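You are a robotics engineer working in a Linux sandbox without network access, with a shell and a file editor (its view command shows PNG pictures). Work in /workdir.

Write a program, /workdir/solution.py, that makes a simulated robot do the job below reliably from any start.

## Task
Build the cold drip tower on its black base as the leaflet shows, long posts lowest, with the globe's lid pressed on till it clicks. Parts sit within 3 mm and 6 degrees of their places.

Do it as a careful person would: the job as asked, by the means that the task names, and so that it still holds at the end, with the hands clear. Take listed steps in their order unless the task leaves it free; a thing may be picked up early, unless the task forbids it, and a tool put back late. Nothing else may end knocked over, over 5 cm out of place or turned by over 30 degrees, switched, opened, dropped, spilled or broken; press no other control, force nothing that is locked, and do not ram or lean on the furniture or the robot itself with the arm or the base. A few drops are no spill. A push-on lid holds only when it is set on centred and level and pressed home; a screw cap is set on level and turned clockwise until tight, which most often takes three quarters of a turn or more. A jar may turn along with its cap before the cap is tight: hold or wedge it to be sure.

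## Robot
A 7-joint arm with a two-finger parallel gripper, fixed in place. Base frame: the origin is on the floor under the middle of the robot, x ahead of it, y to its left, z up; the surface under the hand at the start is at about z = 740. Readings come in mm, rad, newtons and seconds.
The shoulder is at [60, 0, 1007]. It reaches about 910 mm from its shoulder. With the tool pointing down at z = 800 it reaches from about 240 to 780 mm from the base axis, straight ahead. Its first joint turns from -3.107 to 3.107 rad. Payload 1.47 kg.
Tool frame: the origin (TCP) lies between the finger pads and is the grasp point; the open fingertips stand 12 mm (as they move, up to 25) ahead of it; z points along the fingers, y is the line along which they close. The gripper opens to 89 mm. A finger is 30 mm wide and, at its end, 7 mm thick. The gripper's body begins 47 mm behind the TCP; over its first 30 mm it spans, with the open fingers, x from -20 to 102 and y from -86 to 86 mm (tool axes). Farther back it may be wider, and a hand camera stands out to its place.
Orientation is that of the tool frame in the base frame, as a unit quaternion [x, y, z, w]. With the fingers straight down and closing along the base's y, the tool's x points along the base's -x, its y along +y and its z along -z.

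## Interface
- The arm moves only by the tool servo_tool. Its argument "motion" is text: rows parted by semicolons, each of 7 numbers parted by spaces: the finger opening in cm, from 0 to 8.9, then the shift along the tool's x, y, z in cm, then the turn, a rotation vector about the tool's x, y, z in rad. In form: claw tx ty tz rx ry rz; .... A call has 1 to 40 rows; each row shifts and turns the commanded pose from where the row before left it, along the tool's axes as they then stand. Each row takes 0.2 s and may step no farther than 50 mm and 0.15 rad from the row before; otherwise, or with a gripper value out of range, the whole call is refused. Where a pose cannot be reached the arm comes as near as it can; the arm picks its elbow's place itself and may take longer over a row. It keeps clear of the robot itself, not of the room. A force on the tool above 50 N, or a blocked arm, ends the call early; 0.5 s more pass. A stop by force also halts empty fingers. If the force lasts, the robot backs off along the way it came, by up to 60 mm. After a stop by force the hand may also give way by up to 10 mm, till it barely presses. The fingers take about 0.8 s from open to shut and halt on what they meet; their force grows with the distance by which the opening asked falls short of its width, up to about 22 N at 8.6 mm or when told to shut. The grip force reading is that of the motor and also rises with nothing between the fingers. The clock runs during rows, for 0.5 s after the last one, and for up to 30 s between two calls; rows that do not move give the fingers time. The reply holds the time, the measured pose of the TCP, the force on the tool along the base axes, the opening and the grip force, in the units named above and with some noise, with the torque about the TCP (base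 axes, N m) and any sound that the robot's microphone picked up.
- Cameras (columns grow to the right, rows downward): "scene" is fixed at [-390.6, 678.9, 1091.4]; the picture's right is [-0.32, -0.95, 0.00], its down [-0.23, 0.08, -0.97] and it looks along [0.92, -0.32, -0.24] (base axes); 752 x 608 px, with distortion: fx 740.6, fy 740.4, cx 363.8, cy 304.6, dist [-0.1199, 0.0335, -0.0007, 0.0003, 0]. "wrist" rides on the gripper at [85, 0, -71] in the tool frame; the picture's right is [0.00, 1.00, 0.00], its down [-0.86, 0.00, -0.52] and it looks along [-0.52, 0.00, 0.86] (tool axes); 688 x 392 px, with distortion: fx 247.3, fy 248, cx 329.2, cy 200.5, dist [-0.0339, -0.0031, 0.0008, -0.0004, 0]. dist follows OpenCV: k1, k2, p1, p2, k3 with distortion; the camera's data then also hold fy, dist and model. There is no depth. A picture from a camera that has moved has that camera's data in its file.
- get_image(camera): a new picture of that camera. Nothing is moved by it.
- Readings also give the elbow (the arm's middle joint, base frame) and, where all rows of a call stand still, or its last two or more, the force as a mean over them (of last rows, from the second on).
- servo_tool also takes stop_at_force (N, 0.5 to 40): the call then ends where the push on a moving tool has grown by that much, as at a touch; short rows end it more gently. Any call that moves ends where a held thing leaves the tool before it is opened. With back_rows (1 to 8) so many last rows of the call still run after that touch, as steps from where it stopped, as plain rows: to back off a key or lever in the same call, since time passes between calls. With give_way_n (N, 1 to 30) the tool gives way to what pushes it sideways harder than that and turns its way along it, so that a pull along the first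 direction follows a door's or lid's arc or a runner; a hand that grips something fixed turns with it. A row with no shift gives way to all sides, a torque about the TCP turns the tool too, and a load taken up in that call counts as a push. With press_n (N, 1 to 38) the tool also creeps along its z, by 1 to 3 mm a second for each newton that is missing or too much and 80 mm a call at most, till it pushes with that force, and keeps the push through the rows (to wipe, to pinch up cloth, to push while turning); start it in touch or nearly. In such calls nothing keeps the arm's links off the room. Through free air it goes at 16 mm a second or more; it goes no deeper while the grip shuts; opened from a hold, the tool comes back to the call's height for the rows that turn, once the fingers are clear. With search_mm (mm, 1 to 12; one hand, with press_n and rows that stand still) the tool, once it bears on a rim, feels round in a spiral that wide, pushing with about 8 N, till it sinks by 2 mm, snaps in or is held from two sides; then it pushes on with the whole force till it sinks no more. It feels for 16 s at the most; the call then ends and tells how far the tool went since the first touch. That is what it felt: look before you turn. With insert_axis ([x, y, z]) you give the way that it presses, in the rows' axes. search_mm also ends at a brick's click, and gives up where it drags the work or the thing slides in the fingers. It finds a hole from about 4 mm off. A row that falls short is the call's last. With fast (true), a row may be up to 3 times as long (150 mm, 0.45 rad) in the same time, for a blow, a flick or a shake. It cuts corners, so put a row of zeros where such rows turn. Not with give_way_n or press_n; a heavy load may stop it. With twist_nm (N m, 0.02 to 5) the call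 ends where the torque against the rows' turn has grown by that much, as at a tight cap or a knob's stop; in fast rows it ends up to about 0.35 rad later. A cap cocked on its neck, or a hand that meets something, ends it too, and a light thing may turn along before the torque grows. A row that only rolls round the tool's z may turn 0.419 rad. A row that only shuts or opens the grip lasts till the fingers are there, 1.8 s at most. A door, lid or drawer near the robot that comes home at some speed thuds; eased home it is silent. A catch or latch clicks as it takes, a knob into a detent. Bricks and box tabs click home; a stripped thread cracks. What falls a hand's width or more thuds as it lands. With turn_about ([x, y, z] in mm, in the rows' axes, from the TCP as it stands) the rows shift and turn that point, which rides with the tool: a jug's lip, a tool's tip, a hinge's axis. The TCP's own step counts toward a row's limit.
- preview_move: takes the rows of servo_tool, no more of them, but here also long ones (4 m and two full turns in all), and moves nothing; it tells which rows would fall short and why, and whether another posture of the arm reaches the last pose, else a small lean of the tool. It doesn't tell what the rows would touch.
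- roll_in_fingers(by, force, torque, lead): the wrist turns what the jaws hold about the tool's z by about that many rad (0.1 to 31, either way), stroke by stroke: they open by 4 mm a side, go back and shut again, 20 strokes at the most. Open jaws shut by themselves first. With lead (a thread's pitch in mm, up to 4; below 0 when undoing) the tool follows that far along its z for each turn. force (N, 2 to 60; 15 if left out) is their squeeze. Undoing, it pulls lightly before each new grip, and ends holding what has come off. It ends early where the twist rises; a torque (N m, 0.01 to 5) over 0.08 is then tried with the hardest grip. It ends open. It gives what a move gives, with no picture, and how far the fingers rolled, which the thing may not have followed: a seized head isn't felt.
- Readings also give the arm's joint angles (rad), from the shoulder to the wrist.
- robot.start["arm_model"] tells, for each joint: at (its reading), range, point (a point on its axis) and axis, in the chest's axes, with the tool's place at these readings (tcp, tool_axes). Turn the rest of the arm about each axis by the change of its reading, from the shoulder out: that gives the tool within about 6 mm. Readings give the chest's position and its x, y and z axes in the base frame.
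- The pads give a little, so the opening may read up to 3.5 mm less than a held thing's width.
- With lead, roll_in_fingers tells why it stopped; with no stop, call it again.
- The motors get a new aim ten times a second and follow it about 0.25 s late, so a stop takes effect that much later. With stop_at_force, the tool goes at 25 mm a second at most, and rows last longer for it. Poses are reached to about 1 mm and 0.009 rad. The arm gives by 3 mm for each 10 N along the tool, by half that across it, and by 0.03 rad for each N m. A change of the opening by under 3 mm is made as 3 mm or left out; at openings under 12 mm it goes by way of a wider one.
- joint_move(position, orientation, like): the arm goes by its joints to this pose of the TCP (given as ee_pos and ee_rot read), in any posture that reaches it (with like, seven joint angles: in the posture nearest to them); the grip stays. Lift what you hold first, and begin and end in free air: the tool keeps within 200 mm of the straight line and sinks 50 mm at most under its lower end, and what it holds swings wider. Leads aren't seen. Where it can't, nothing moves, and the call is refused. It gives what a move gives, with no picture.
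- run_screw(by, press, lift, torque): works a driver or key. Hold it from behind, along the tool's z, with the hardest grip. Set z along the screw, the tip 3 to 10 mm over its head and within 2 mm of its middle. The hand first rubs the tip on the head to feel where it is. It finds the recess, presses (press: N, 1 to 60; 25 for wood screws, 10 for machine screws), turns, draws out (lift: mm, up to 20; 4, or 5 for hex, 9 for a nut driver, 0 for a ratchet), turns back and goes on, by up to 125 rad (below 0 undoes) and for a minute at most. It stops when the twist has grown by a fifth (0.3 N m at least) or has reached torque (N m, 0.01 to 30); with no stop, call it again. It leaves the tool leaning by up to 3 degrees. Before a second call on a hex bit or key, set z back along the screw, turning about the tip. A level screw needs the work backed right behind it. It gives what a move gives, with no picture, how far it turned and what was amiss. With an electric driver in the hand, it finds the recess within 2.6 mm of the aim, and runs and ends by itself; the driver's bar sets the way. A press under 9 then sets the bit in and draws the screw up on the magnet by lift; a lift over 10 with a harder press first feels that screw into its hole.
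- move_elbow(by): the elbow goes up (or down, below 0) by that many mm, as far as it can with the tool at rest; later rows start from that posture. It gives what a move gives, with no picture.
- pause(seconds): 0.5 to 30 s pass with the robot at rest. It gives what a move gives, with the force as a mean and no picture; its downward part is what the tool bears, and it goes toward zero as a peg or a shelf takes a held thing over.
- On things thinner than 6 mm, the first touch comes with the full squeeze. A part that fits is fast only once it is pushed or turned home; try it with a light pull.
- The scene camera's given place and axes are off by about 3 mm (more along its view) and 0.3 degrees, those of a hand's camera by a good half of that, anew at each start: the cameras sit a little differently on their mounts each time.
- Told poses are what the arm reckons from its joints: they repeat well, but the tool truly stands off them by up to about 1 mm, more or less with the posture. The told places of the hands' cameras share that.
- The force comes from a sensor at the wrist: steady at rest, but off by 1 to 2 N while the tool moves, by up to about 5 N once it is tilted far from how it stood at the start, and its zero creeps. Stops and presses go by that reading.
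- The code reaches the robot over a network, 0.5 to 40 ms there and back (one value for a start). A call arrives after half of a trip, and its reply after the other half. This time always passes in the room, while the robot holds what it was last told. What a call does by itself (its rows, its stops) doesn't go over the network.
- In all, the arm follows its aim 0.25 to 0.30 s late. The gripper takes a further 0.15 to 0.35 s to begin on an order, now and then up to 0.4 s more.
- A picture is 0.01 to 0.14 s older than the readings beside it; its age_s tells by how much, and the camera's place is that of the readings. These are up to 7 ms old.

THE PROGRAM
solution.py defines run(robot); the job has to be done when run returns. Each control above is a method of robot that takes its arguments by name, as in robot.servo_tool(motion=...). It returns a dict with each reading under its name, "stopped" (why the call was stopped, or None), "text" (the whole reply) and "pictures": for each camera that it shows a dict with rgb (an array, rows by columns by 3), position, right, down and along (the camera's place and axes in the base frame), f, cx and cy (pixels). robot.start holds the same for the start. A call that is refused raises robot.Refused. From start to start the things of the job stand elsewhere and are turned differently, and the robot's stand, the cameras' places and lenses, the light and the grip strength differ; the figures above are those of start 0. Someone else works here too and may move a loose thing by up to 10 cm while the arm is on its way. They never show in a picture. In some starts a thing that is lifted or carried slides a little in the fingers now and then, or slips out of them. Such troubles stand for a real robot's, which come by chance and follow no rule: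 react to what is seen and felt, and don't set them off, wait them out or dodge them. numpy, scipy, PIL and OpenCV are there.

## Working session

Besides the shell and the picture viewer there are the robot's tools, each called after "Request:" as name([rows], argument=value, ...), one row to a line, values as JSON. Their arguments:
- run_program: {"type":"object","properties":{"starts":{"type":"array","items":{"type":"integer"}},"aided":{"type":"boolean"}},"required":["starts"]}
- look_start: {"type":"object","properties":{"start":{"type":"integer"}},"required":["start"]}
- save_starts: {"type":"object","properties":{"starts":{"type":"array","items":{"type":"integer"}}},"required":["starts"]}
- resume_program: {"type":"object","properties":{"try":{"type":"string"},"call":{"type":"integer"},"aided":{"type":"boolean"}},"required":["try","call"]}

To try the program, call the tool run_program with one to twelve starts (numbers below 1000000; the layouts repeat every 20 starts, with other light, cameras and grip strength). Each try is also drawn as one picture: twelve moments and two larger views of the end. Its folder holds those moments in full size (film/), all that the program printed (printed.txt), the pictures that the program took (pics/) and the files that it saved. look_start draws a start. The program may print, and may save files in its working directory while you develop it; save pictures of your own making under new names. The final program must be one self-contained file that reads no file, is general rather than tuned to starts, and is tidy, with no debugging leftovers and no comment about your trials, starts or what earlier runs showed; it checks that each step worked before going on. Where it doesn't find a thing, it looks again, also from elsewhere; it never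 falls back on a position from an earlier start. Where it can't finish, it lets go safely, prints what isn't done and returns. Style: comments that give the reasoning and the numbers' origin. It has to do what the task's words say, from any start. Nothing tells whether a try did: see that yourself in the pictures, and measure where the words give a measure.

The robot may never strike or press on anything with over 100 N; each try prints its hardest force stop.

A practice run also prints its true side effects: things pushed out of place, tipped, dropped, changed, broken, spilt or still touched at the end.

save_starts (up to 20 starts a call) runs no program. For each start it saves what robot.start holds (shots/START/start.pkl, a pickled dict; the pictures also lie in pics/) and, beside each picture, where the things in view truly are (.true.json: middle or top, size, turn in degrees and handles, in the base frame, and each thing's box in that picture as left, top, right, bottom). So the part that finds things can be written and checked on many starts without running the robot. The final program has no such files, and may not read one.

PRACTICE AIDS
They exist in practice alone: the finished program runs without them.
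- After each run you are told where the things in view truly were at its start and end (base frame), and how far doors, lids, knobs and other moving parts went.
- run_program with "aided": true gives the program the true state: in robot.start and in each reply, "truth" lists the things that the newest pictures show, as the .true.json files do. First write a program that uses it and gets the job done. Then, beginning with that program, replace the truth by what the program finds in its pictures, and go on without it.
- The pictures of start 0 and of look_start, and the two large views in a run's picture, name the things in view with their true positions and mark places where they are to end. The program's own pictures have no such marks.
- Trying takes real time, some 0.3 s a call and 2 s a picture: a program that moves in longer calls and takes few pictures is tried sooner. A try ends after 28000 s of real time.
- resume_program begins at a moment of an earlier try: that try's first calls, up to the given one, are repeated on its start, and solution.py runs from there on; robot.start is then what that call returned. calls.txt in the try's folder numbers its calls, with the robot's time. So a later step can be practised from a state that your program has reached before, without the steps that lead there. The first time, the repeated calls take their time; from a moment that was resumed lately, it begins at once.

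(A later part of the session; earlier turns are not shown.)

```bash
cd /workdir && cat src/45_order.py; sed -n 1,140p src/40_plan.py
```

```text
# ------------------------------------------------------------------------------------ the order of work

# The leaflet's steps: the kind of part, the step whose part gives its place, and its foot's height over that one's.
STEPS = ([('base', None, 0), ('carafe', 0, 16)] + [('long post', 0, 16)] * 3
         + [('plate', 0, 112), ('cylinder', 5, -16), ('disc', 6, 31), ('spreader', 6, 68)] + [('short post', 5, 12)] * 3
         + [('plate', 5, 82), ('globe', 12, -9), ('lid', 13, 90), ('rod', 14, -61)])
AWKWARD = 5.0   # a move's cost at which it comes near the arm's limits or within a few mm of other things
# A fallen part that no grasp can set upright is first put down at this tilt, in degrees. From under 50 it then
# drops onto its foot; the others stay lying, but where the hand can take them better. The hand can swing a part by
# about 100 degrees over the bench, so one that lies on its head is turned over by way of its rim.
TILTS_ASIDE = {'plate': [40], 'disc': [45], 'globe': [59], 'cylinder': [70], 'rod': [86], 'long post': [90],
               'short post': [90], 'carafe': [106], 'lid': [84, 180], 'spreader': [84, 180]}


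def goal_on(tower):
    """Where the next part belongs, going by the tower as it stands."""
    kind, step, height = STEPS[len(tower)]
    foot = tower[step].foot + height * UP
    if kind.endswith('post'):
        foot += tower[step].axes @ POST_PLACES[sum(thing.kind == kind for thing in tower)]
    return Thing(kind, foot, turn_z(tower[step].yaw))


class Scene:
    """What is known to stand where, and what to move next."""

    def __init__(self):
        self.furniture, self.loose, self.tower = [], [], []
        self.bare = np.zeros((0, 4))   # points of the bench, each with the radius of bare wood round it
        self.set_aside = []            # the kinds that have been set aside, once for each time
        self.failed = []               # the stances in which a part could not be taken since the tower last grew
        self.foreseen = False          # whether all steps to come have been thought through for these places

    def things(self, *but):
        return without(self.furniture + self.loose + self.tower, *but)

    def stance_for(self, thing, goal, others):
        return plan_move(thing, [(goal, 0)], others, self.failed)[0]

    def next_move(self):
        """The part to move next, the stance to take it in (None if there is none) and its place aside, if any.
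        A part that is in the way, or that the growing tower would put out of reach, is set aside in good time."""
        tower, loose, due = list(self.tower), list(self.loose), None
        while len(tower) < len(STEPS) and not (due and self.foreseen):
            goal = goal_on(tower)
            # The near posts stand in the way of the far ones; the far plate is best taken while the tower is low.
            parts = sorted((thing for thing in loose if thing.kind == goal.kind),
                           key=lambda thing: flat_gap(thing.foot, SHOULDER), reverse=goal.kind == 'plate')
            thing, stance = parts[0] if parts else None, None
            for part in parts:
                others = without(self.furniture + loose + tower, part)
                trial = None if lying_on(part, loose) else self.stance_for(part, goal, others)
                if cost_of(trial) < cost_of(stance):
                    thing, stance = part, trial
                if cost_of(stance) < AWKWARD:
                    break
            if thing and cost_of(stance) > AWKWARD:
                remedy = self.remedy(thing, goal, cost_of(stance), loose, tower)
                if remedy:
                    return remedy
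            if not due and not stance:
                return thing, None, None
            due = due or (thing, stance, None)
            loose = without(loose, thing)
            tower.append(goal)
        self.foreseen = True
        return due

    def remedy(self, thing, goal, cost, loose, tower):
        """A move aside that makes this thing's move to its goal clearly easier, or None."""
        for rider in lying_on(thing, loose):
            return self.move_aside(rider, AWKWARD)
        near = [other for other in without(loose, thing) if flat_gap(other.middle, thing.middle) < other.span + 110]
        near = sorted(near, key=lambda other: flat_gap(other.middle, thing.middle))[:2]
        for other in near:
            others = without(self.furniture + loose + tower, thing, other)
            if cost_of(self.stance_for(thing, goal, others)) < min(cost - 1.5, AWKWARD):
                move = self.move_aside(other, AWKWARD)
                if move:
                    return move
        move = self.move_aside(thing, cost - 1.5)
        if not move and near and thing.tilt > 0.1 and np.isinf(cost):   # it may be hemmed in even for that
            return self.move_aside(near[0], AWKWARD)
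        return move

    def move_aside(self, thing, bound):
        """The easiest move of a part to a place from which its move to the tower costs less than the bound."""
        if self.set_aside.count(thing.kind) >= 5 or lying_on(thing, self.things(thing)):
            return None
        best, least = None, np.inf
        for tilt in [0] + [tilt for tilt in TILTS_ASIDE[thing.kind] if thing.tilt > (2.6 if tilt > 150 else 0.1)]:
            laters = {place: later for place, later in self.places_aside(thing, np.radians(tilt))
                      if later < bound and flat_gap(place.foot, thing.foot) > 30}
            if laters:
                stance, place = plan_move(thing, list(laters.items()), self.things(thing), self.failed, aside=True)
                if stance and stance.cost + laters[place] < least:
                    best, least = (thing, stance, place), stance.cost + laters[place]
            if least < (np.inf if tilt else AWKWARD + 2):
                break
        return best

    def places_aside(self, thing, tilt):
        """Places where a part can wait, each with the cost of taking it from there to the tower, the least first."""
        others, tower = self.things(thing), list(self.tower)
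        while thing.kind in [kind for kind, _, _ in STEPS[len(tower) + 1:]]:
            tower.append(goal_on(tower))
        done = [kind for kind, _, _ in STEPS[:len(tower)]]
        then = self.furniture + tower + [other for other in without(self.loose, thing) if other.kind not in done]

        def later(place):
            return cost_of(self.stance_for(place, goal_on(tower), then))

        pairs = []
        if tilt:
            for spot in self.bare_spots(thing.span, others, 3):
                for bearing in to_polar(spot, DOWN)[1] + np.radians([0, 90, 180, 270]):
                    place = Thing(thing.kind, spot, turn(tilt * level(bearing)))
                    place.foot += (spot - place.middle) * [1, 1, 0]
                    place.foot[2] += BENCH - place.place(thing.shape.skin(3))[:, 2].min()
                    # Where it cannot go straight on to the tower, it can still be stood up in a further move.
                    pairs.append((place, min(later(Thing(thing.kind, spot) if tilt < 0.87 else place), 2 * AWKWARD)))
        elif thing.kind != 'rod':   # which does not stand at all
            if thing.kind in ('globe', 'cylinder'):   # they hardly stand on their spouts, which is what the rack is for
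                holes = [rack.place(hole) for rack in others if rack.kind == 'rack' for hole in RACK_HOLES]
                feet = [hole - SEATS[thing.kind][0] * UP for hole in holes
                        if all(flat_gap(hole, other.middle) > 45 for other in without(self.loose, thing))]
            else:
                feet = self.bare_spots(thing.shape.radius, others, 5)
            places = [Thing(thing.kind, foot, turn_z(thing.yaw + spin)) for foot in feet
                      for spin in ((0, 0.7, 1.4) if thing.kind == 'plate' else (0,))]
            pairs = [(place, later(place)) for place in places]
        return sorted(pairs, key=lambda pair: pair[1])

    def bare_spots(self, radius, others, most):
        """Separate spots of bare bench for a part of this radius, with room for the hand and in easy reach."""
        spots = self.bare[self.bare[:, 3] > radius + 15, :3]
        rim = radius * level(np.linspace(0, 2 * np.pi, 16, endpoint=False))
        cage = np.concatenate([share * rim + height * UP for share in (0.5, 1) for height in (5, 50, 100)])
        clear = room(spots[:, None] + cage, 0, others, bench=False)
        from_tower = np.linalg.norm(spots - self.tower[0].foot, axis=1) - radius
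        reach = np.linalg.norm((spots - SHOULDER)[:, :2], axis=1)
        worth = np.minimum(clear, 55) - np.abs(from_tower - 220) / 3 - np.abs(reach - 470) / 3
        worth[(clear < 25) | (from_tower < 120)] = -np.inf
        chosen = []
        while len(chosen) < most and np.isfinite(worth).any():
            chosen.append(spots[np.argmax(worth)])
            worth[np.linalg.norm(spots - chosen[-1], axis=1) < 70] = -np.inf
        return chosen


# ------------------------------------------------------------------------------------------- planning

DOWN = np.diag([1.0, -1.0, -1.0])   # the tool pointing down with its camera on the +x side
CAMERA_PLACE = np.array([85.0, 0.0, -71.0])                                      # in tool axes, from the task
CAMERA_AXES = np.array([[0, 1, 0], [-0.857, 0, -0.515], [-0.515, 0, 0.857]]).T   # right, down, along


def to_polar(tcp, tool):
    """A pose as seen from the shoulder's axis: distance, bearing, height, the tool's lean (about the outward
    and the sideways direction; below 0 about the latter points it outward) and its twist (0: camera outward)."""
    bearing = np.arctan2(tcp[1], tcp[0] - SHOULDER[0])
    local = turn_z(-bearing) @ tool @ DOWN
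    lean = turn_between(UP, local[:, 2])
    twist = turn(-lean) @ local
    return np.array([flat_gap(tcp, SHOULDER), bearing, tcp[2], lean[0], lean[1], np.arctan2(twist[1, 0], twist[0, 0])])


def from_polar(polar):
    polar = np.asarray(polar, float)
    tcp = SHOULDER * [1, 1, 0] + polar[..., :1] * level(polar[..., 1]) + polar[..., 2:3] * UP
    return tcp, turn_z(polar[..., 1]) @ turn(polar[..., 3:6] * [1, 1, 0]) @ turn_z(polar[..., 5]) @ DOWN


def dot(a, b):
    return np.sum(a * b, -1, keepdims=True)


def posture(tcp, tool):
    """How the arm stands at each pose with its elbow up: elbow, wrist, flange, and a strain that is 0 in
    comfort and 1 at a limit. The lengths are those of the arm's model: upper arm 297.7, forearm 351.2 with its
    axis 12.75 degrees off the line to the wrist, then 76 across and 247 along the tool."""
    along = tool[..., 2]
    flange = tcp - 247 * along
    outward = unit(np.cross(along, np.cross(UP, flange - SHOULDER)))
    across = outward
    for _ in range(4):
        wrist = flange - 76 * across
        span = np.linalg.norm(wrist - SHOULDER, axis=-1, keepdims=True)
        line = (wrist - SHOULDER) / span
        above = unit(UP - line * line[..., 2:])
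        cosine = np.clip((297.7 ** 2 + span ** 2 - 351.2 ** 2) / (2 * 297.7 * span), -1, 1)
        elbow = SHOULDER + 297.7 * (cosine * line + np.sqrt(1 - cosine ** 2) * above)
        forearm = unit(wrist - elbow)
        forearm = np.cos(0.2225) * forearm + np.sin(0.2225) * np.cross(np.cross(above, line), forearm)
        bend = forearm - along * dot(forearm, along)
        across = unit(bend + 0.05 * outward)
    roll = np.arctan2(dot(np.cross(across, tool[..., 0]), along), dot(across, tool[..., 0]))
    strains = [ramp(span, 590, 645), ramp(span, 265, 195),                    # stretched out, folded up
               ramp(np.linalg.norm(bend, axis=-1, keepdims=True), 0.45, 0.16),   # the wrist straight, where it flips
               ramp(dot(forearm, along), -0.3, -0.75),                        # the wrist bent back on the forearm
               ramp(dot(across, outward), 0.2, -0.5),                         # the forearm rolled over
               ramp(np.abs(roll), 1.7, 2.65)]                                 # the last joint ends at 3.05
    return elbow, wrist, flange, np.max(strains, 0)[..., 0]


@functools.lru_cache(maxsize=None)
def hand_points(opening):
    """Points on the hand, how far the hand may stand out between them and past its rough model, and the
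    numbers of a few of them, one in each 25 mm cube, that serve for a first rough test."""
    blocks = hand_blocks(opening)
    fine = [index < 8 and index % 4 < 2 for index in range(len(blocks))]
    skins = [block_skin(corners, 5 if near else 10) for corners, near in zip(blocks, fine)]
    points = np.concatenate(skins)
    _, few, cubes = np.unique(points // 25, axis=0, return_index=True, return_inverse=True)
    return points, np.repeat(np.where(fine, 0.0, 2.5), [len(skin) for skin in skins]), few, cubes.ravel()


def room(points, slack, things, bench=True):
    """For each row of points, the least distance to the things and to the bench, less the points' slack."""
    least = (points[..., 2] - BENCH - slack).min(-1) if bench else np.full(points.shape[:-2], 99.0)
    for thing in things:
        least = np.minimum(least, (thing.distance(points) - slack).min(-1))
    return least


def hand_room(tcp, tool, opening, things, bench=True):
    """The same for the hand at each of the poses; it is exact up to 25 mm."""
    points, slack, few, cubes = hand_points(round(2 * opening) / 2)
    least = (tcp[:, 2:] + tool[:, 2] @ points.T - BENCH - slack).min(1) if bench else np.full(len(tcp), 99.0)
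    rough = tcp[:, None] + points[few] @ tool.transpose(0, 2, 1)
    for thing in things:
        close = thing.distance(rough) < 60
        poses, near = close.any(1), close.any(0)[cubes]
        if poses.any():
            placed = tcp[poses, None] + points[near] @ tool[poses].transpose(0, 2, 1)
            least[poses] = np.minimum(least[poses], room(placed, slack[near], [thing], bench=False))
    return least


def arm_room(tcp, tool, things):
    """The same for the forearm and wrist, taken as 110 and 92 mm thick; the elbow strays a little from the top."""
    elbow, wrist, flange, _ = posture(tcp, tool)
    spine = np.concatenate([np.linspace(elbow, wrist, 14, axis=1), np.linspace(wrist, flange, 4, axis=1),
                            np.linspace(flange, tcp - 170 * tool[..., 2], 4, axis=1)], 1)
    return room(spine, np.r_[np.full(14, 55.0), np.full(8, 46.0)], things)


# How each kind is held: the height on it where the pads' middle goes, its width there, how far the fingertips
# reach past that, and how far it is lifted and lowered in a straight line to clear its seat.
HOLDS = {
    'carafe': (65, 43.6, 8, 25), 'long post': (80, 18, 12, 25), 'short post': (56, 18, 12, 25),
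    'plate': (6.5, 53.7, 5, 35), 'cylinder': (62, 53.7, 10, 40), 'disc': (31, 11.7, 4.5, 55),
    'spreader': (11.5, 55.8, 4.5, 20), 'globe': (87, 47.3, 8, 35), 'lid': (12.5, 51.7, 5.5, 20),
    'rod': (90, 18, 5.5, 92),
}
# Further holds, for moving aside a part that lies with its usual hold out of reach: height and width again.
SIDE_HOLDS = {'carafe': [(20, 66.2)], 'long post': [(50, 18), (18, 18)], 'short post': [(35, 18), (15, 18)],
              'cylinder': [(42, 53.7)], 'globe': [(47, 74.2)], 'rod': [(56, 6), (36, 6)]}
# How far over its seat a part's foot enters what it goes into, and at what height it bears if it misses.
SEATS = {
    'carafe': (6, 6), 'long post': (12, 10.5), 'short post': (11, 10.5), 'plate': (23, 23), 'cylinder': (28, 14),
    'disc': (43, 43), 'spreader': (6, 6), 'upper plate': (12, 12), 'globe': (21, 11), 'lid': (6, 6), 'rod': (79, 79),
}
BACK_OFF = 55.0   # the hand comes and goes along its own axis over this distance

# The hand's pose in a thing's own axes, and the height and width at which the pads meet the thing.
Grasp = collections.namedtuple('Grasp', 'tcp tool height width')
# The hand's pose on a thing where it stands, the opening that it comes and goes with, and how awkward that is.
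Stance = collections.namedtuple('Stance', 'tcp tool grasp opening cost')


def grasp_on(thing, height, width, pitch, spin):
    """The grasp that pinches a thing across its axis, pitched about the line between the pads and spun about
    that axis."""
    tool = turn_z(spin) @ turn([0, -pitch, 0]) @ DOWN
    # A plate is too wide for the hand, so one finger goes into its hole. The flat pad meets the hole's wall
    # with its corners, 17 mm from the middle, and the other pad meets the rim at 71.
    pinch = height * UP + (44 * level(spin + np.pi / 2) if thing.kind == 'plate' else 0)
    # Pitched fingers take the thing nearer their lower corner, which keeps that corner off what lies beneath.
    tcp = pinch - tool @ [-8 * np.sin(pitch), 0, fingertip(width) - HOLDS[thing.kind][2]]
    corners = np.array([[-15, 0, fingertip(width)], [15, 0, fingertip(width)]]) @ tool.T
    if thing.tilt > 2.6:
        # A thing that lies on its head is taken with the other corner, which stays 2 mm over what it lies on.
        tcp = (thing.shape.height - 2) * UP - corners[np.argmax(corners[:, 2])]
    elif thing.tilt > 1 and width < 20:   # and so is a slim thing that lies on its side
        under = np.array([np.sign(pitch), 0, 0])
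        depth = np.clip(thing.place(pinch)[2] - BENCH, 4, max(width / 2, 6)) - 2
        tcp = tcp - under * max(((tcp + corners) @ under).max() - depth, 0)
    return Grasp(tcp, tool, height, width)
```

```bash
cd /workdir && cat dev/mk.sh dev/final.sh; cat dev/debug*.py 2>/dev/null | head -120; ls dev | head -100; cat dev/rec.py
```

```text
#!/bin/sh
cd /workdir; cat src/[0-9]*.py > dev/sol.py; cat dev/sol.py dev/debug.py > solution.py; python3 -c "import ast;ast.parse(open('solution.py').read())"
#!/bin/sh
cd /workdir; python3 - <<'PY'
import glob,re,ast
s=''.join(open(f).read() for f in sorted(glob.glob('src/[0-9]*.py')))
s=s.replace("\n    def log(self, *args, **kwargs):\n        pass\n","")
s=''.join(l for l in s.splitlines(True) if not l.lstrip().startswith('self.log('))
assert 'self.log' not in s and 'truth' not in s.replace('feel the truth','')
ast.parse(s); open('solution.py','w').write(s); print(len(s.splitlines()),'lines')
PY


# ======== development wrapper
import pickle as _pk, time as _time
np.set_printoptions(precision=1, suppress=True, linewidth=200)
_N={'tower base':'base','small carafe':'carafe','long post':'long post','short post':'short post','tower plate':'plate','grounds cylinder':'cylinder','filter disc':'disc','drip spreader':'spreader','water globe':'globe','globe lid':'lid','drip valve rod':'rod'}
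class _Spy:
    def __init__(s,r): s.r=r; s.start=r.start; s.Refused=r.Refused; s.n=0; s.truth=[]; s.pic=0
    def __getattr__(s,name):
        def call(**k):
            out=getattr(s.r,name)(**k); s.n+=1
            _CALLS.append((s.n,name,{a:(b if a!='motion' else b.count(';')+1) for a,b in k.items()},{a:b for a,b in out.items() if a not in('pictures','truth','text')}))
            if name=='get_image':
                s.pic=s.n
                pic=dict(out['pictures'][k['camera']]); pic['jpg']=cv2.imencode('.jpg',pic.pop('rgb')[:,:,::-1].copy(),[cv2.IMWRITE_JPEG_QUALITY,95,cv2.IMWRITE_JPEG_SAMPLING_FACTOR,cv2.IMWRITE_JPEG_SAMPLING_FACTOR_444])[1]
                pic['camera']=k['camera']; pic['hand']=(out.get('ee_pos'),out.get('ee_rot'),out.get('width')); pic['truth']=out.get('truth'); _PICS[s.n]=pic
                if 'truth' in out: t=out['truth']; s.truth=t['things'] if isinstance(t,dict) else t
            else:
                if out.get('heard'): _w('    HEARD %d %s'%(s.n,out['heard']))
                if out.get('stopped') and 'as much as was asked' not in out['stopped']: _w('    STOP %d %s'%(s.n,out['stopped'][:150]))
            return out
        return call
_L=[]; _REC=[]; _PICS={}; _CALLS=[]
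def _w(t): _L.append(t); open('log.txt','a').write(t+'\n')
def _err(job,thing):
    c=[t for t in job.arm.robot.truth if _N.get(t['name'])==thing.kind]
    if not c: return ''
    mid=thing.middle+(6*UP if thing.kind=='base' else 0)
    t=min(c,key=lambda t:np.linalg.norm(mid-t['centre']))
    y=' yaw %.1f'%np.degrees(wrap(thing.yaw-np.radians(t['yaw']+90),np.radians(120))) if thing.kind in('base','plate') else ''
    return ' ERR%s tilt %.0f/%d%s'%(mid-t['centre'],np.degrees(thing.tilt),t['tilt'],y)
def _log(job,tag,thing=None,view=None,trial=None,quiet=False,**k):
    if quiet: return
    if tag=='found': k['at']=thing.middle
    if tag=='plan': k['cam']=job.arm.camera.offset[:3]; k['t']=job.arm.reply['clock']; k['cpu']=_time.process_time()
    txt=' '.join('%s %s'%(a,('%.2f'%b if isinstance(b,float) else b)) for a,b in k.items())
    if view is not None: txt+=_err(job,thing)+(' TRIAL'+_err(job,trial) if trial else '')
    if tag in('touch','search','press','gripped'): txt+=' F%s w%.1f'%(np.array(job.arm.reply['wrist_force']),job.arm.width)
    _w('%s%d %s %s %s'%('' if tag=='plan' else '  ',job.arm.robot.n,tag,thing.kind if thing else '',txt))
    if view is not None:
        dump=lambda t:(t.kind,t.foot.copy(),t.axes.copy())
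        _REC.append(dict(tag=tag,pic=job.arm.robot.pic,thing=dump(thing),things=[dump(t) for t in job.things()],held=job.held and dump(job.held),hand=(job.arm.tcp,job.arm.tool,job.arm.width),offset=job.arm.camera.offset,wood=job.arm.camera.wood,truth=job.arm.robot.truth))
Job.log=_log
_run=run; _print=print
def print(*a):
    _w('!! '+' '.join(map(str,a))); _print(*a)
def run(robot):
    t0=_time.time()
    try: _run(_Spy(robot))
    finally: _pk.dump((_REC,_PICS,_CALLS),open('rec.pkl','wb')); _w('real time %.0f cpu %.0f'%(_time.time()-t0,_time.process_time()))
aided0.py
build.sh
data.py
debug.py
dropper.py
drops.py
ed.py
ends.py
final.sh
final_018.py
final_030.py
final_041.py
lib0.py
lib1.py
lint.py
ls.py
mc.py
mk.sh
mkresume.py
mkworlds.py
mont.py
rec.py
resumer.py
s400.pkl
seat.py
shapefit.py
sol.py
src_017
src_018
src_024
src_030
src_041
t.png
t1.py
t10.py
t11.py
t12.py
t13.py
t14.py
t15.py
t16.py
t17.py
t18.py
t19.py
t2.png
t2.py
t20.py
t21.py
t22.py
t23.py
t3.py
t30.py
t31.py
t32.py
t33.py
t34.py
t35.py
t36.py
t37.py
t38.py
t39.py
t4.py
t40.py
t41.py
t42.py
t43.py
t44.py
t45.py
t46.py
t47.py
t48.py
t49.py
t5.py
t50.py
t51.py
t52.py
t53.py
t54.py
t55.py
t56.py
t6.py
t60.py
t61.py
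t62.py
t63.py
t64.py
t65.py
t66.py
t67.py
t7.py
t8.py
t9.py
tv.py
util.py
worlds.pkl
from tv import *
def load(run):
    REC,PICS,CALLS=pickle.load(open('/workdir/runs/%s/rec.pkl'%run,'rb')); return REC,PICS,CALLS
def view_of(PICS,n,offset=None,wood=None,hand=None):
    p=dict(PICS[n]); p['rgb']=cv2.imdecode(p['jpg'],1)[:,:,::-1].copy()
    cam=Camera(); cam.wood=wood
    if offset is not None: cam.offset=offset
    hand=hand or hand_of(p)
    v=View(p,cam,hand if p['camera']=='wrist' else None); v.rgb=p['rgb']; v.hand=hand; v.truth=p['truth']; return v
def calls(CALLS,a,b):
    for n,name,k,o in CALLS:
        if a<=n<=b: print(n,name,k,'t',o.get('clock'),o.get('ee_pos'),'F',o.get('wrist_force'),'w',o.get('width'),'ff',o.get('finger_force'),o.get('heard') or '',(o.get('stopped') or '')[:60])
```

```bash
cd /workdir && for r in runs/03[0-9]_* runs/04[0-9]_*; do if [ -f $r/printed.txt ]; then n=$(grep -c -E "(globe|cylinder) (did not go|is not in)" $r/printed.txt); if [ $n -gt 0 ]; then echo "$r n=$n $(grep -E '(globe|cylinder) slipped' $r/printed.txt | cut -d' ' -f3 | tr '\n' ' ') | $(grep -E '(globe|cylinder) (did not go|is not in)' $r/printed.txt | cut -d' ' -f3 | sort | uniq -c | tr '\n' ' ') | $(tail -1 $r/printed.txt | cut -c1-50) $( [ -f $r/log.txt ] && grep -c ERR $r/log.txt)"; fi; fi; done
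```

```text
runs/033_start300 n=2  |       2 globe  | Not done. Not on the tower: lid, rod. The lid has  
runs/033_start305 n=1  |       1 cylinder  | The tower is built. 
runs/040_start1025 n=1  |       1 globe  | The tower is built. 99
runs/040_start1046 n=2  |       2 globe  | The tower is built. 96
runs/040_start1062 n=1  |       1 globe  | The tower is built. 93
runs/043_start413 n=3  |       3 cylinder  | The tower is built. 126
runs/043_start424 n=8 globe  |       8 globe  | Not done. Not on the tower: globe, lid, rod. The l 122
```

```bash
cd /workdir && cat runs/033_start300/printed.txt; for r in 040_start1025 040_start1046 040_start1062; do echo == $r; grep -E "globe|tower plate" runs/$r/log.txt | cut -c1-170 | awk '/touch/{printf "%s ", $0; next}{print ""; print}' | sed -E 's/ +[0-9]+ touch globe left \[ *[-0-9.]+ +[-0-9.]+ +([-0-9.]+) *\] F\[[^]]*\] w[0-9.]+/ \1/g' | grep -v '^$' | tail -16; done; echo == 413;  grep -E "cylinder|tower plate" runs/043_start413/log.txt | cut -c1-170 | awk '/touch/{printf "%s ", $0; next}{print ""; print}' | sed -E 's/ +[0-9]+ touch cylinder left \[ *[-0-9.]+ +[-0-9.]+ +([-0-9.]+) *\] F\[[^]]*\] w[0-9.]+/ \1/g' | grep -v '^$' | head -40
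```

```text
Setback: the long post slipped out of the fingers while on the way
Setback: the globe was not where it had been seen
Setback: the short post slipped out of the fingers while on the way
Setback: the plate slipped out of the fingers while on the way
Setback: the plate slipped out of the fingers while on the way
Setback: the globe did not go into its place
Setback: the globe did not go into its place
Setback: the lid slipped out of the fingers while on the way
Setback: there is no way to take the lid
Setback: there is no way to take the lid
Setback: there is no way to take the lid
Setback: there is no way to take the lid
Setback: there is no way to take the lid
Setback: there is no way to take the lid
Setback: there is no way to take the lid
Setback: there is no way to take the lid
Not done. Not on the tower: lid, rod. The lid has not clicked.
== 040_start1025
  265 tower plate support 0.50 moved [-0.9  0.1  0. ] ERR[ 1.   0.6 -0. ] tilt 0/0 yaw 0.4 TRIAL ERR[ 0.2  0.7 -0. ] tilt 0/0 yaw 0.4
271 plan globe cost 0.40 polar [532.9   0.4 842.4   0.    0.   -0.1] opening 67.30 aside None cam [ 0.1 -1.8  1.3] t 504.50 cpu 56.24
  273 seen globe there 0.64 ERR[-0.3  0.6  0. ] tilt 0/0
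  276 gripped globe  F[0.2 0.1 0. ] w47.3
  278 hold globe slide 0.00 swing 0.00 there 0.69 ERR[-0.1  0.5 -0.5] tilt 0/0 TRIAL ERR[-0.1  0.5 -0.5] tilt 0/0
  280 hold globe slide 0.00 swing 0.00 there 0.52 ERR[0.5 0.3 5.8] tilt 0/0 TRIAL ERR[0.5 0.3 5.8] tilt 0/0
  280 tower plate support 0.49 moved [0.5 0.1 0. ] ERR[-0.2  0.7  0. ] tilt 0/0 yaw 0.4 TRIAL ERR[0.4 0.8 0. ] tilt 0/0 yaw 0.5
 6.2 6.1 
!! Setback: the globe did not go into its place
  289 hold globe slide 6.00 swing 0.00 there 0.55 ERR[0.2 0.4 6.1] tilt 0/0 TRIAL ERR[-0.9  0.4 -0.4] tilt 1/0
  289 tower plate support 0.48 moved [0.3 0.1 0. ] ERR[0.4 0.8 0. ] tilt 0/0 yaw -0.5 TRIAL ERR[0.7 0.9 0. ] tilt 0/0 yaw -0.5
 10.8 10.6 11.2 10.5 10.9 10.7 11. 9.2 10.5 11.3 10.9 -0.2 
  346 checked globe seated 0.45 astray 0.52 ERR[0.5 0.8 0. ] tilt 0/0 TRIAL ERR[-3.4  0.7 -2.8] tilt 2/0
  357 tower plate support 0.49 moved [ 0.1 -0.1  0. ] ERR[0.7 0.9 0. ] tilt 0/0 yaw 0.5 TRIAL ERR[0.7 0.7 0. ] tilt 0/0 yaw 0.4
  390 tower plate support 0.47 moved [-0.3  0.1  0. ] ERR[ 0.7  0.7 -0. ] tilt 0/0 yaw -0.6 TRIAL ERR[ 0.4  0.8 -0. ] tilt 0/0 yaw -0.5
  399 tower plate support 0.60 moved [0.4 0.4 0. ] ERR[ 0.4  0.8 -0. ] tilt 0/0 yaw -0.5 TRIAL ERR[ 0.8  1.2 -0. ] tilt 0/0 yaw -0.5
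== 040_start1046
  282 tower plate support 0.50 moved [-0.3  0.1  0. ] ERR[0.9 0.  0. ] tilt 0/0 yaw -0.4 TRIAL ERR[0.7 0.1 0. ] tilt 0/0 yaw -0.4
 11.5 11.8 11.4 11.7 11.9 11.5 11.6 11.8 12.2 11.4 11.3 12. 10.8 11.5 11.8 12. 12.3 11.4 11.9 12.5 12.8 11.2 10.9 
!! Setback: the globe did not go into its place
  402 hold globe slide 0.00 swing -3.00 there 0.59 ERR[ 3.4 -0.5  0.2] tilt 0/5 TRIAL ERR[ 0.8  0.2 -0.4] tilt 3/5
 0.2 
  414 found globe score 0.63 at [ 616.4 -154.4  801. ] ERR[0.4 0.6 0. ] tilt 0/0
414 plan globe cost 0.40 polar [577.4  -0.3 855.4   0.    0.   -0.1] opening 67.30 aside None cam [-0.7  0.6  1.6] t 690.20 cpu 47.99
  416 seen globe there 0.57 ERR[0.4 0.2 0. ] tilt 0/0
  419 gripped globe  F[ 0.2  0.  -0.3] w48.1
  421 hold globe slide 0.00 swing 0.00 there 0.63 ERR[1.4 0.1 0.2] tilt 0/0 TRIAL ERR[1.4 0.1 0.2] tilt 0/0
  423 hold globe slide 0.00 swing 0.00 there 0.59 ERR[ 1.1  0.7 -0.4] tilt 0/0 TRIAL ERR[ 1.1  0.7 -0.4] tilt 0/0
  423 tower plate support 0.50 moved [ 0.  -0.1  0. ] ERR[ 0.7  0.1 -0. ] tilt 0/0 yaw -0.4 TRIAL ERR[ 0.7 -0.  -0. ] tilt 0/0 yaw -0.4
 -0. 
  431 checked globe seated 0.49 astray 0.56 ERR[0.6 0.1 0. ] tilt 0/0 TRIAL ERR[-3.8  0.2 -3. ] tilt 2/0
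  440 tower plate support 0.57 moved [-0.4  0.1  0. ] ERR[ 0.7 -0.  -0. ] tilt 0/0 yaw -0.4 TRIAL ERR[ 0.3  0.1 -0. ] tilt 0/0 yaw -0.3
  461 tower plate support 0.62 moved [ 0.6 -0.   0. ] ERR[ 0.3  0.1 -0. ] tilt 0/0 yaw -0.3 TRIAL ERR[ 0.9  0.  -0. ] tilt 0/0 yaw -0.3
== 040_start1062
  212 tower plate support 0.89 moved [-0.  0.  0.] ERR[0.1 0.1 0. ] tilt 0/0 yaw 0.8 TRIAL ERR[0.1 0.1 0. ] tilt 0/0 yaw 0.8
  229 tower plate support 0.48 moved [-0.2 -0.1  0. ] ERR[0.1 0.1 0. ] tilt 0/0 yaw -0.2 TRIAL ERR[-0.1  0.   0. ] tilt 0/0 yaw -0.2
237 plan globe cost 0.48 polar [618.1   0.3 842.4  -0.   -0.1  -0.1] opening 67.30 aside None cam [ 1.6  0.4 -2.3] t 456.60 cpu 45.10
  239 seen globe there 0.63 ERR[-0.6  0.5  0. ] tilt 0/0
  245 gripped globe  F[-0.5 -0.8 -0.3] w47.1
  247 hold globe slide 0.00 swing 0.00 there 0.61 ERR[-0.4  0.4 -0.1] tilt 0/1 TRIAL ERR[-0.4  0.4 -0.1] tilt 0/1
  249 hold globe slide 0.00 swing 0.00 there 0.49 ERR[-1.  -0.2  3.9] tilt 0/0 TRIAL ERR[-1.  -0.2  3.9] tilt 0/0
  249 tower plate support 0.53 moved [-0.4 -0.1  0. ] ERR[0.2 0.1 0. ] tilt 0/0 yaw -0.1 TRIAL ERR[-0.1  0.   0. ] tilt 0/0 yaw -0.1
 14.8 10.4 21.7 10.4 10.4 
!! Setback: the globe did not go into its place
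  271 hold globe slide 10.00 swing 0.00 there 0.49 ERR[-0.4 -0.7 10.2] tilt 0/0 TRIAL ERR[-1.2 -1.6 -1. ] tilt 1/0
  271 tower plate support 0.52 moved [-0.3  0.   0. ] ERR[-0.1  0.   0. ] tilt 0/0 yaw -0.1 TRIAL ERR[-0.4  0.   0. ] tilt 0/0 yaw -0.1
 10.4 10.1 10.6 10.3 10.4 10.3 10.3 9.7 10. 10.5 10.7 -0.5 
  329 checked globe seated 0.51 astray 0.53 ERR[-0.6  0.5 -0. ] tilt 0/0 TRIAL ERR[-0.6  1.2 -1. ] tilt 1/0
  339 tower plate support 0.54 moved [0.1 0.2 0. ] ERR[-0.4  0.   0. ] tilt 0/0 yaw -0.1 TRIAL ERR[-0.3  0.2  0. ] tilt 0/0 yaw -0.1
  361 tower plate support 0.57 moved [0.1 0.  0. ] ERR[-0.3  0.2  0. ] tilt 0/0 yaw -0.1 TRIAL ERR[-0.2  0.2  0. ] tilt 0/0 yaw -0.0
== 413
  29 found cylinder score 0.57 at [797.2 143.2 768.8] ERR[ 1.2 -0.8  0.8] tilt 70/70
  37 found cylinder score 0.57 at [797.2 144.2 767. ] ERR[ 1.2  0.2 -1. ] tilt 70/70
37 plan cylinder cost 1.36 polar [769.6   0.2 789.2   0.1  -0.5  -0.6] opening 73.70 aside [325.1 348.1 755.6] cam [ 0.6 -0.6 -0. ] t 79.30 cpu 22.26
  40 seen cylinder there 0.55 ERR[ 0.2 -0.8  0. ] tilt 70/70
  43 gripped cylinder  F[-0.4 -0.8  2.7] w53.5
  45 hold cylinder slide 0.00 swing 6.00 there 0.30 ERR[ 5.2 -3.4  2.5] tilt 70/71 TRIAL ERR[ 6.5 -3.  -0.1] tilt 65/71
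  47 hold cylinder slide 0.00 swing 0.00 there 0.31 ERR[ 5.2  5.1 -0.9] tilt 70/76 TRIAL ERR[ 5.2  5.1 -0.9] tilt 70/76
 -1. 
  63 found cylinder score 0.58 at [339.8 369.  768.4] ERR[-1.2  1.   0.4] tilt 70/70
182 plan cylinder cost 2.24 polar [497.3   0.9 784.9   0.    0.5  -0.1] opening 73.70 aside None cam [-0.4 -0.6 -0. ] t 342.60 cpu 41.62
  185 seen cylinder there 0.56 ERR[-1.   0.8  0.7] tilt 70/70
  188 gripped cylinder  F[-0.7 -0.1  0.3] w54.0
  190 hold cylinder slide 0.00 swing 0.00 there 0.60 ERR[-0.5 -0.1  0.8] tilt 70/71 TRIAL ERR[-0.5 -0.1  0.8] tilt 70/71
  192 hold cylinder slide 0.00 swing -12.00 there 0.45 ERR[-1.   0.3  0.6] tilt 0/1 TRIAL ERR[-6.2  0.7  1. ] tilt 12/1
  192 tower plate support 0.63 moved [-0.2 -0.3  0. ] ERR[0.4 0.7 0. ] tilt 0/0 yaw -0.5 TRIAL ERR[0.1 0.4 0. ] tilt 0/0 yaw -0.5
 14.8 14.4 15.7 14.6 15.1 15.4 15.2 
!! Setback: the cylinder did not go into its place
  229 hold cylinder slide 0.00 swing 0.00 there 0.58 ERR[-5.6 -0.5 -0.4] tilt 0/11 TRIAL ERR[-5.5 -0.5 -0.5] tilt 0/11
  229 tower plate support 0.52 moved [ 0.3 -0.1  0. ] ERR[0.1 0.4 0. ] tilt 0/0 yaw -0.5 TRIAL ERR[0.5 0.4 0. ] tilt 0/0 yaw -0.5
 14.9 13.8 15.9 13.9 13.9 14.8 14.5 13.1 13.5 15.5 16.3 12.8 16.3 14.4 15.1 13.9 14.3 15.2 15.6 13.4 12.8 17. 16.3 
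!! Setback: the cylinder did not go into its place
  342 hold cylinder slide 0.00 swing 3.00 there 0.51 ERR[-3.1 -4.6 -0.5] tilt 0/11 TRIAL ERR[-2.4 -3.5 -0.5] tilt 3/11
 14.3 13.3 14.6 13.9 13.9 14.7 14.3 13.9 12.6 15.5 15.1 13.4 15.3 14.4 14.6 14. 13.1 15. 14.7 13.9 12.4 15.7 15.2 
!! Setback: the cylinder did not go into its place
  463 hold cylinder slide 0.00 swing 3.00 there 0.49 ERR[-2.4 -0.8  4.7] tilt 0/8 TRIAL ERR[-1.2 -0.7  4.8] tilt 3/8
  463 tower plate support 0.60 moved [0.  0.3 0. ] ERR[ 0.5 -0.6  0. ] tilt 0/0 yaw -0.5 TRIAL ERR[ 0.5 -0.3  0. ] tilt 0/0 yaw -0.4
 17.9 16.8 18.2 21.5 22.2 20.3 22.1 10.3 9.6 
  506 checked cylinder seated 0.45 astray 0.56 ERR[1.  0.2 0. ] tilt 0/0 TRIAL ERR[ 2.8  0.3 -1. ] tilt 3/0
  517 tower plate support 0.66 moved [-0.3 -0.3  0. ] ERR[0.5 0.7 0. ] tilt 0/0 yaw -0.4 TRIAL ERR[0.2 0.3 0. ] tilt 0/0 yaw -0.4
  553 tower plate support 0.60 moved [-0.2  0.1  0. ] ERR[0.2 0.3 0. ] tilt 0/0 yaw -0.4 TRIAL ERR[-0.   0.5  0. ] tilt 0/0 yaw -0.4
  563 tower plate support 0.69 moved [-0.2 -0.3  0. ] ERR[-0.   0.5  0. ] tilt 0/0 yaw -0.4 TRIAL ERR[-0.3  0.2  0. ] tilt 0/0 yaw -0.4
  579 tower plate support 0.54 moved [0.1 0.2 0. ] ERR[-0.3  0.2  0. ] tilt 0/0 yaw -0.4 TRIAL ERR[-0.1  0.4  0. ] tilt 0/0 yaw -0.5
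  597 tower plate support 0.84 moved [0.6 0.2 0. ] ERR[-0.1  0.4 -0. ] tilt 0/0 yaw -0.5 TRIAL ERR[ 0.5  0.6 -0. ] tilt 0/0 yaw -0.4
  638 tower plate support 0.90 moved [-1.4 -0.6  0. ] ERR[ 0.5  0.6 -0. ] tilt 0/0 yaw -0.4 TRIAL ERR[-0.9 -0.  -0. ] tilt 0/0 yaw -0.4
  656 tower plate support 0.47 moved [0.6 0.5 0. ] ERR[-0.9 -0.  -0. ] tilt 0/0 yaw -0.4 TRIAL ERR[-0.3  0.5 -0. ] tilt 0/0 yaw -0.4
  673 tower plate support 0.45 moved [0.  0.2 0. ] ERR[ 0.5 -0.2  0. ] tilt 0/0 yaw -0.4 TRIAL ERR[0.5 0.1 0. ] tilt 0/0 yaw -0.4
  688 tower plate support 0.47 moved [-0.  -0.4  0. ] ERR[-0.5  0.1  0. ] tilt 0/0 yaw -0.4 TRIAL ERR[-0.5 -0.3  0. ] tilt 0/0 yaw -0.4
  726 tower plate support 0.52 moved [-0.2  0.1  0. ] ERR[ 0.5 -0.3  0. ] tilt 0/0 yaw -0.4 TRIAL ERR[ 0.3 -0.3  0. ] tilt 0/0 yaw -0.5
  807 tower plate support 0.51 moved [0.5 0.6 0. ] ERR[ 0.3 -0.3  0. ] tilt 0/0 yaw -0.5 TRIAL ERR[0.8 0.3 0. ] tilt 0/0 yaw -0.5
  842 tower plate support 0.75 moved [0.2 0.3 0. ] ERR[0.8 0.3 0. ] tilt 0/0 yaw -0.5 TRIAL ERR[1.  0.6 0. ] tilt 0/0 yaw -0.6
```

```bash
cd /workdir && grep -n -A40 "DROP disc" runs/043_start414/log.txt | cut -c1-200 | head -60; ls runs/043_start414 runs/043_start414/film | head -40
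```

```text
67:DROP disc at row 7 tcp [434.4, 251.2, 1016.7]
68-!! Setback: the disc slipped out of the fingers while on the way
69-  160 found disc score 0.32 at [506.1 144.7 756. ] ERR[ 5.1 16.7 -8. ] tilt 121/89
70-  166 tower plate support 0.60 moved [-0.   0.1  0. ] ERR[-0.1 -0.   0. ] tilt 0/0 yaw -0.1 TRIAL ERR[-0.1  0.1  0. ] tilt 0/0 yaw -0.1
71-  166 checked cylinder seated 0.42 astray 0.43 ERR[-0.3 -0.  -0. ] tilt 0/0 TRIAL ERR[-3.6  1.7  1.6] tilt 5/0
72-166 plan lid cost 0.50 polar [459.9   0.2 769.8   0.    0.    1.2] opening 71.70 aside [608.7  92.4 740. ] cam [ 0.4  0.2 -1.1] t 314.00 cpu 45.33
73-  169 seen lid there 0.59 ERR[-0.5  0.8  0. ] tilt 0/0
74-  172 gripped lid  F[-0.3  0.1  0.1] w52.0
75-  174 hold lid slide 0.00 swing 0.00 there 0.58 ERR[ 0.1 -0.4 -0.1] tilt 0/0 TRIAL ERR[ 0.1 -0.4 -0.1] tilt 0/0
76-  176 hold lid slide 0.00 swing 0.00 there 0.55 ERR[ 0.5  0.3 -0. ] tilt 0/0 TRIAL ERR[ 0.5  0.3 -0. ] tilt 0/0
77-  181 touch lid left [-0.1  0.1  0.1] F[-0.2 -0.2  0.4] w52.0
78-  192 found lid score 0.72 at [608.2  92.7 749. ] ERR[0.2 0.7 0. ] tilt 0/0
79-192 plan lid cost 0.27 polar [556.    0.2 769.8   0.    0.    0. ] opening 71.70 aside [480.7  28.4 740. ] cam [ 0.4  0.2 -1.1] t 380.60 cpu 65.31
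80-  195 seen lid there 0.66 ERR[0.2 0.5 0. ] tilt 0/0
81-  198 gripped lid  F[-0.7 -0.1  0.2] w52.0
82-  200 hold lid slide 0.00 swing 0.00 there 0.53 ERR[-0.1  0.2  0.1] tilt 0/0 TRIAL ERR[-0.1  0.2  0.1] tilt 0/0
83-  202 hold lid slide 0.00 swing 0.00 there 0.61 ERR[ 0.3 -0.2  0.4] tilt 0/0 TRIAL ERR[ 0.3 -0.2  0.4] tilt 0/0
84-  205 touch lid left [ 0.2 -0.4  0.1] F[-0.7 -0.4  0.3] w52.0
85-  216 found lid score 0.73 at [480.8  28.6 749. ] ERR[-0.2  0.6  0. ] tilt 0/0
86-216 plan lid cost 0.27 polar [421.7   0.1 769.8   0.    0.   -0.1] opening 71.70 aside [608.7  92.4 740. ] cam [ 0.3  0.2 -1.1] t 443.10 cpu 88.13
87-  220 seen lid there 0.67 ERR[0.1 0.3 0. ] tilt 0/0
88-  223 gripped lid  F[-0.4 -0.6  0.3] w52.0
89-  225 hold lid slide 0.00 swing 0.00 there 0.60 ERR[ 0.1 -0.1 -0. ] tilt 0/0 TRIAL ERR[ 0.1 -0.1 -0. ] tilt 0/0
90-  227 hold lid slide 0.00 swing 0.00 there 0.62 ERR[-0.2  0.   0.3] tilt 0/0 TRIAL ERR[-0.2  0.   0.3] tilt 0/0
91-  230 touch lid left [ 0.1 -0.3 -0.1] F[-0.8 -0.5  0.2] w52.0
92-  241 found lid score 0.72 at [608.4  92.5 749. ] ERR[-0.6  0.5  0. ] tilt 0/0
93-241 plan lid cost 0.27 polar [556.1   0.2 769.8   0.    0.    0. ] opening 71.70 aside [480.7  28.4 740. ] cam [ 0.3  0.2 -1.1] t 511.20 cpu 111.36
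94-  244 seen lid there 0.66 ERR[-0.5  0.3  0. ] tilt 0/0
95-  250 gripped lid  F[-0.4 -0.2 -0.1] w52.0
96-  252 hold lid slide 0.00 swing 0.00 there 0.62 ERR[ 0.3 -0.4  0.1] tilt 0/0 TRIAL ERR[ 0.3 -0.4  0.1] tilt 0/0
97-  254 hold lid slide 0.00 swing 0.00 there 0.63 ERR[-0.3  0.2  0.1] tilt 0/1 TRIAL ERR[-0.3  0.2  0.1] tilt 0/1
98-  256 touch lid left [ 0.9 -0.6  0. ] F[-0.8 -0.2  0.2] w52.0
99-  267 found lid score 0.71 at [481.2  28.4 749. ] ERR[-0.8  0.4  0. ] tilt 0/0
100-267 plan lid cost 0.27 polar [422.2   0.1 769.8   0.    0.   -0.1] opening 71.70 aside [608.7  92.4 740. ] cam [ 0.3  0.2 -1.1] t 579.20 cpu 135.25
101-  270 seen lid there 0.67 ERR[-0.3  0.3  0. ] tilt 0/0
102-  273 gripped lid  F[-0.6 -0.3  0.2] w52.0
103-  275 hold lid slide 0.00 swing 0.00 there 0.60 ERR[-0.5 -0.5 -0.3] tilt 0/0 TRIAL ERR[-0.5 -0.5 -0.3] tilt 0/0
104-  277 hold lid slide 0.00 swing 0.00 there 0.64 ERR[0.4 0.  0.1] tilt 0/0 TRIAL ERR[0.4 0.  0.1] tilt 0/0
105-  282 touch lid left [-0.4  0.2  0. ] F[-0.6 -0.4  0.3] w52.0
106-  293 found lid score 0.71 at [608.3  92.9 749. ] ERR[ 0.3 -0.1  0. ] tilt 0/0
107-  301 found lid score 0.73 at [608.  93. 749.] ERR[-0. -0.  0.] tilt 0/0
runs/043_start414:
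calls.txt
film
film.png
log.txt
pics
printed.txt
rec.pkl
solution.py

runs/043_start414/film:
00_0s.png
01_30s.png
02_83s.png
03_112s.png
04_141s.png
05_204s.png
06_256s.png
07_372s.png
08_492s.png
09_636s.png
10_880s.png
11_936s.png
```

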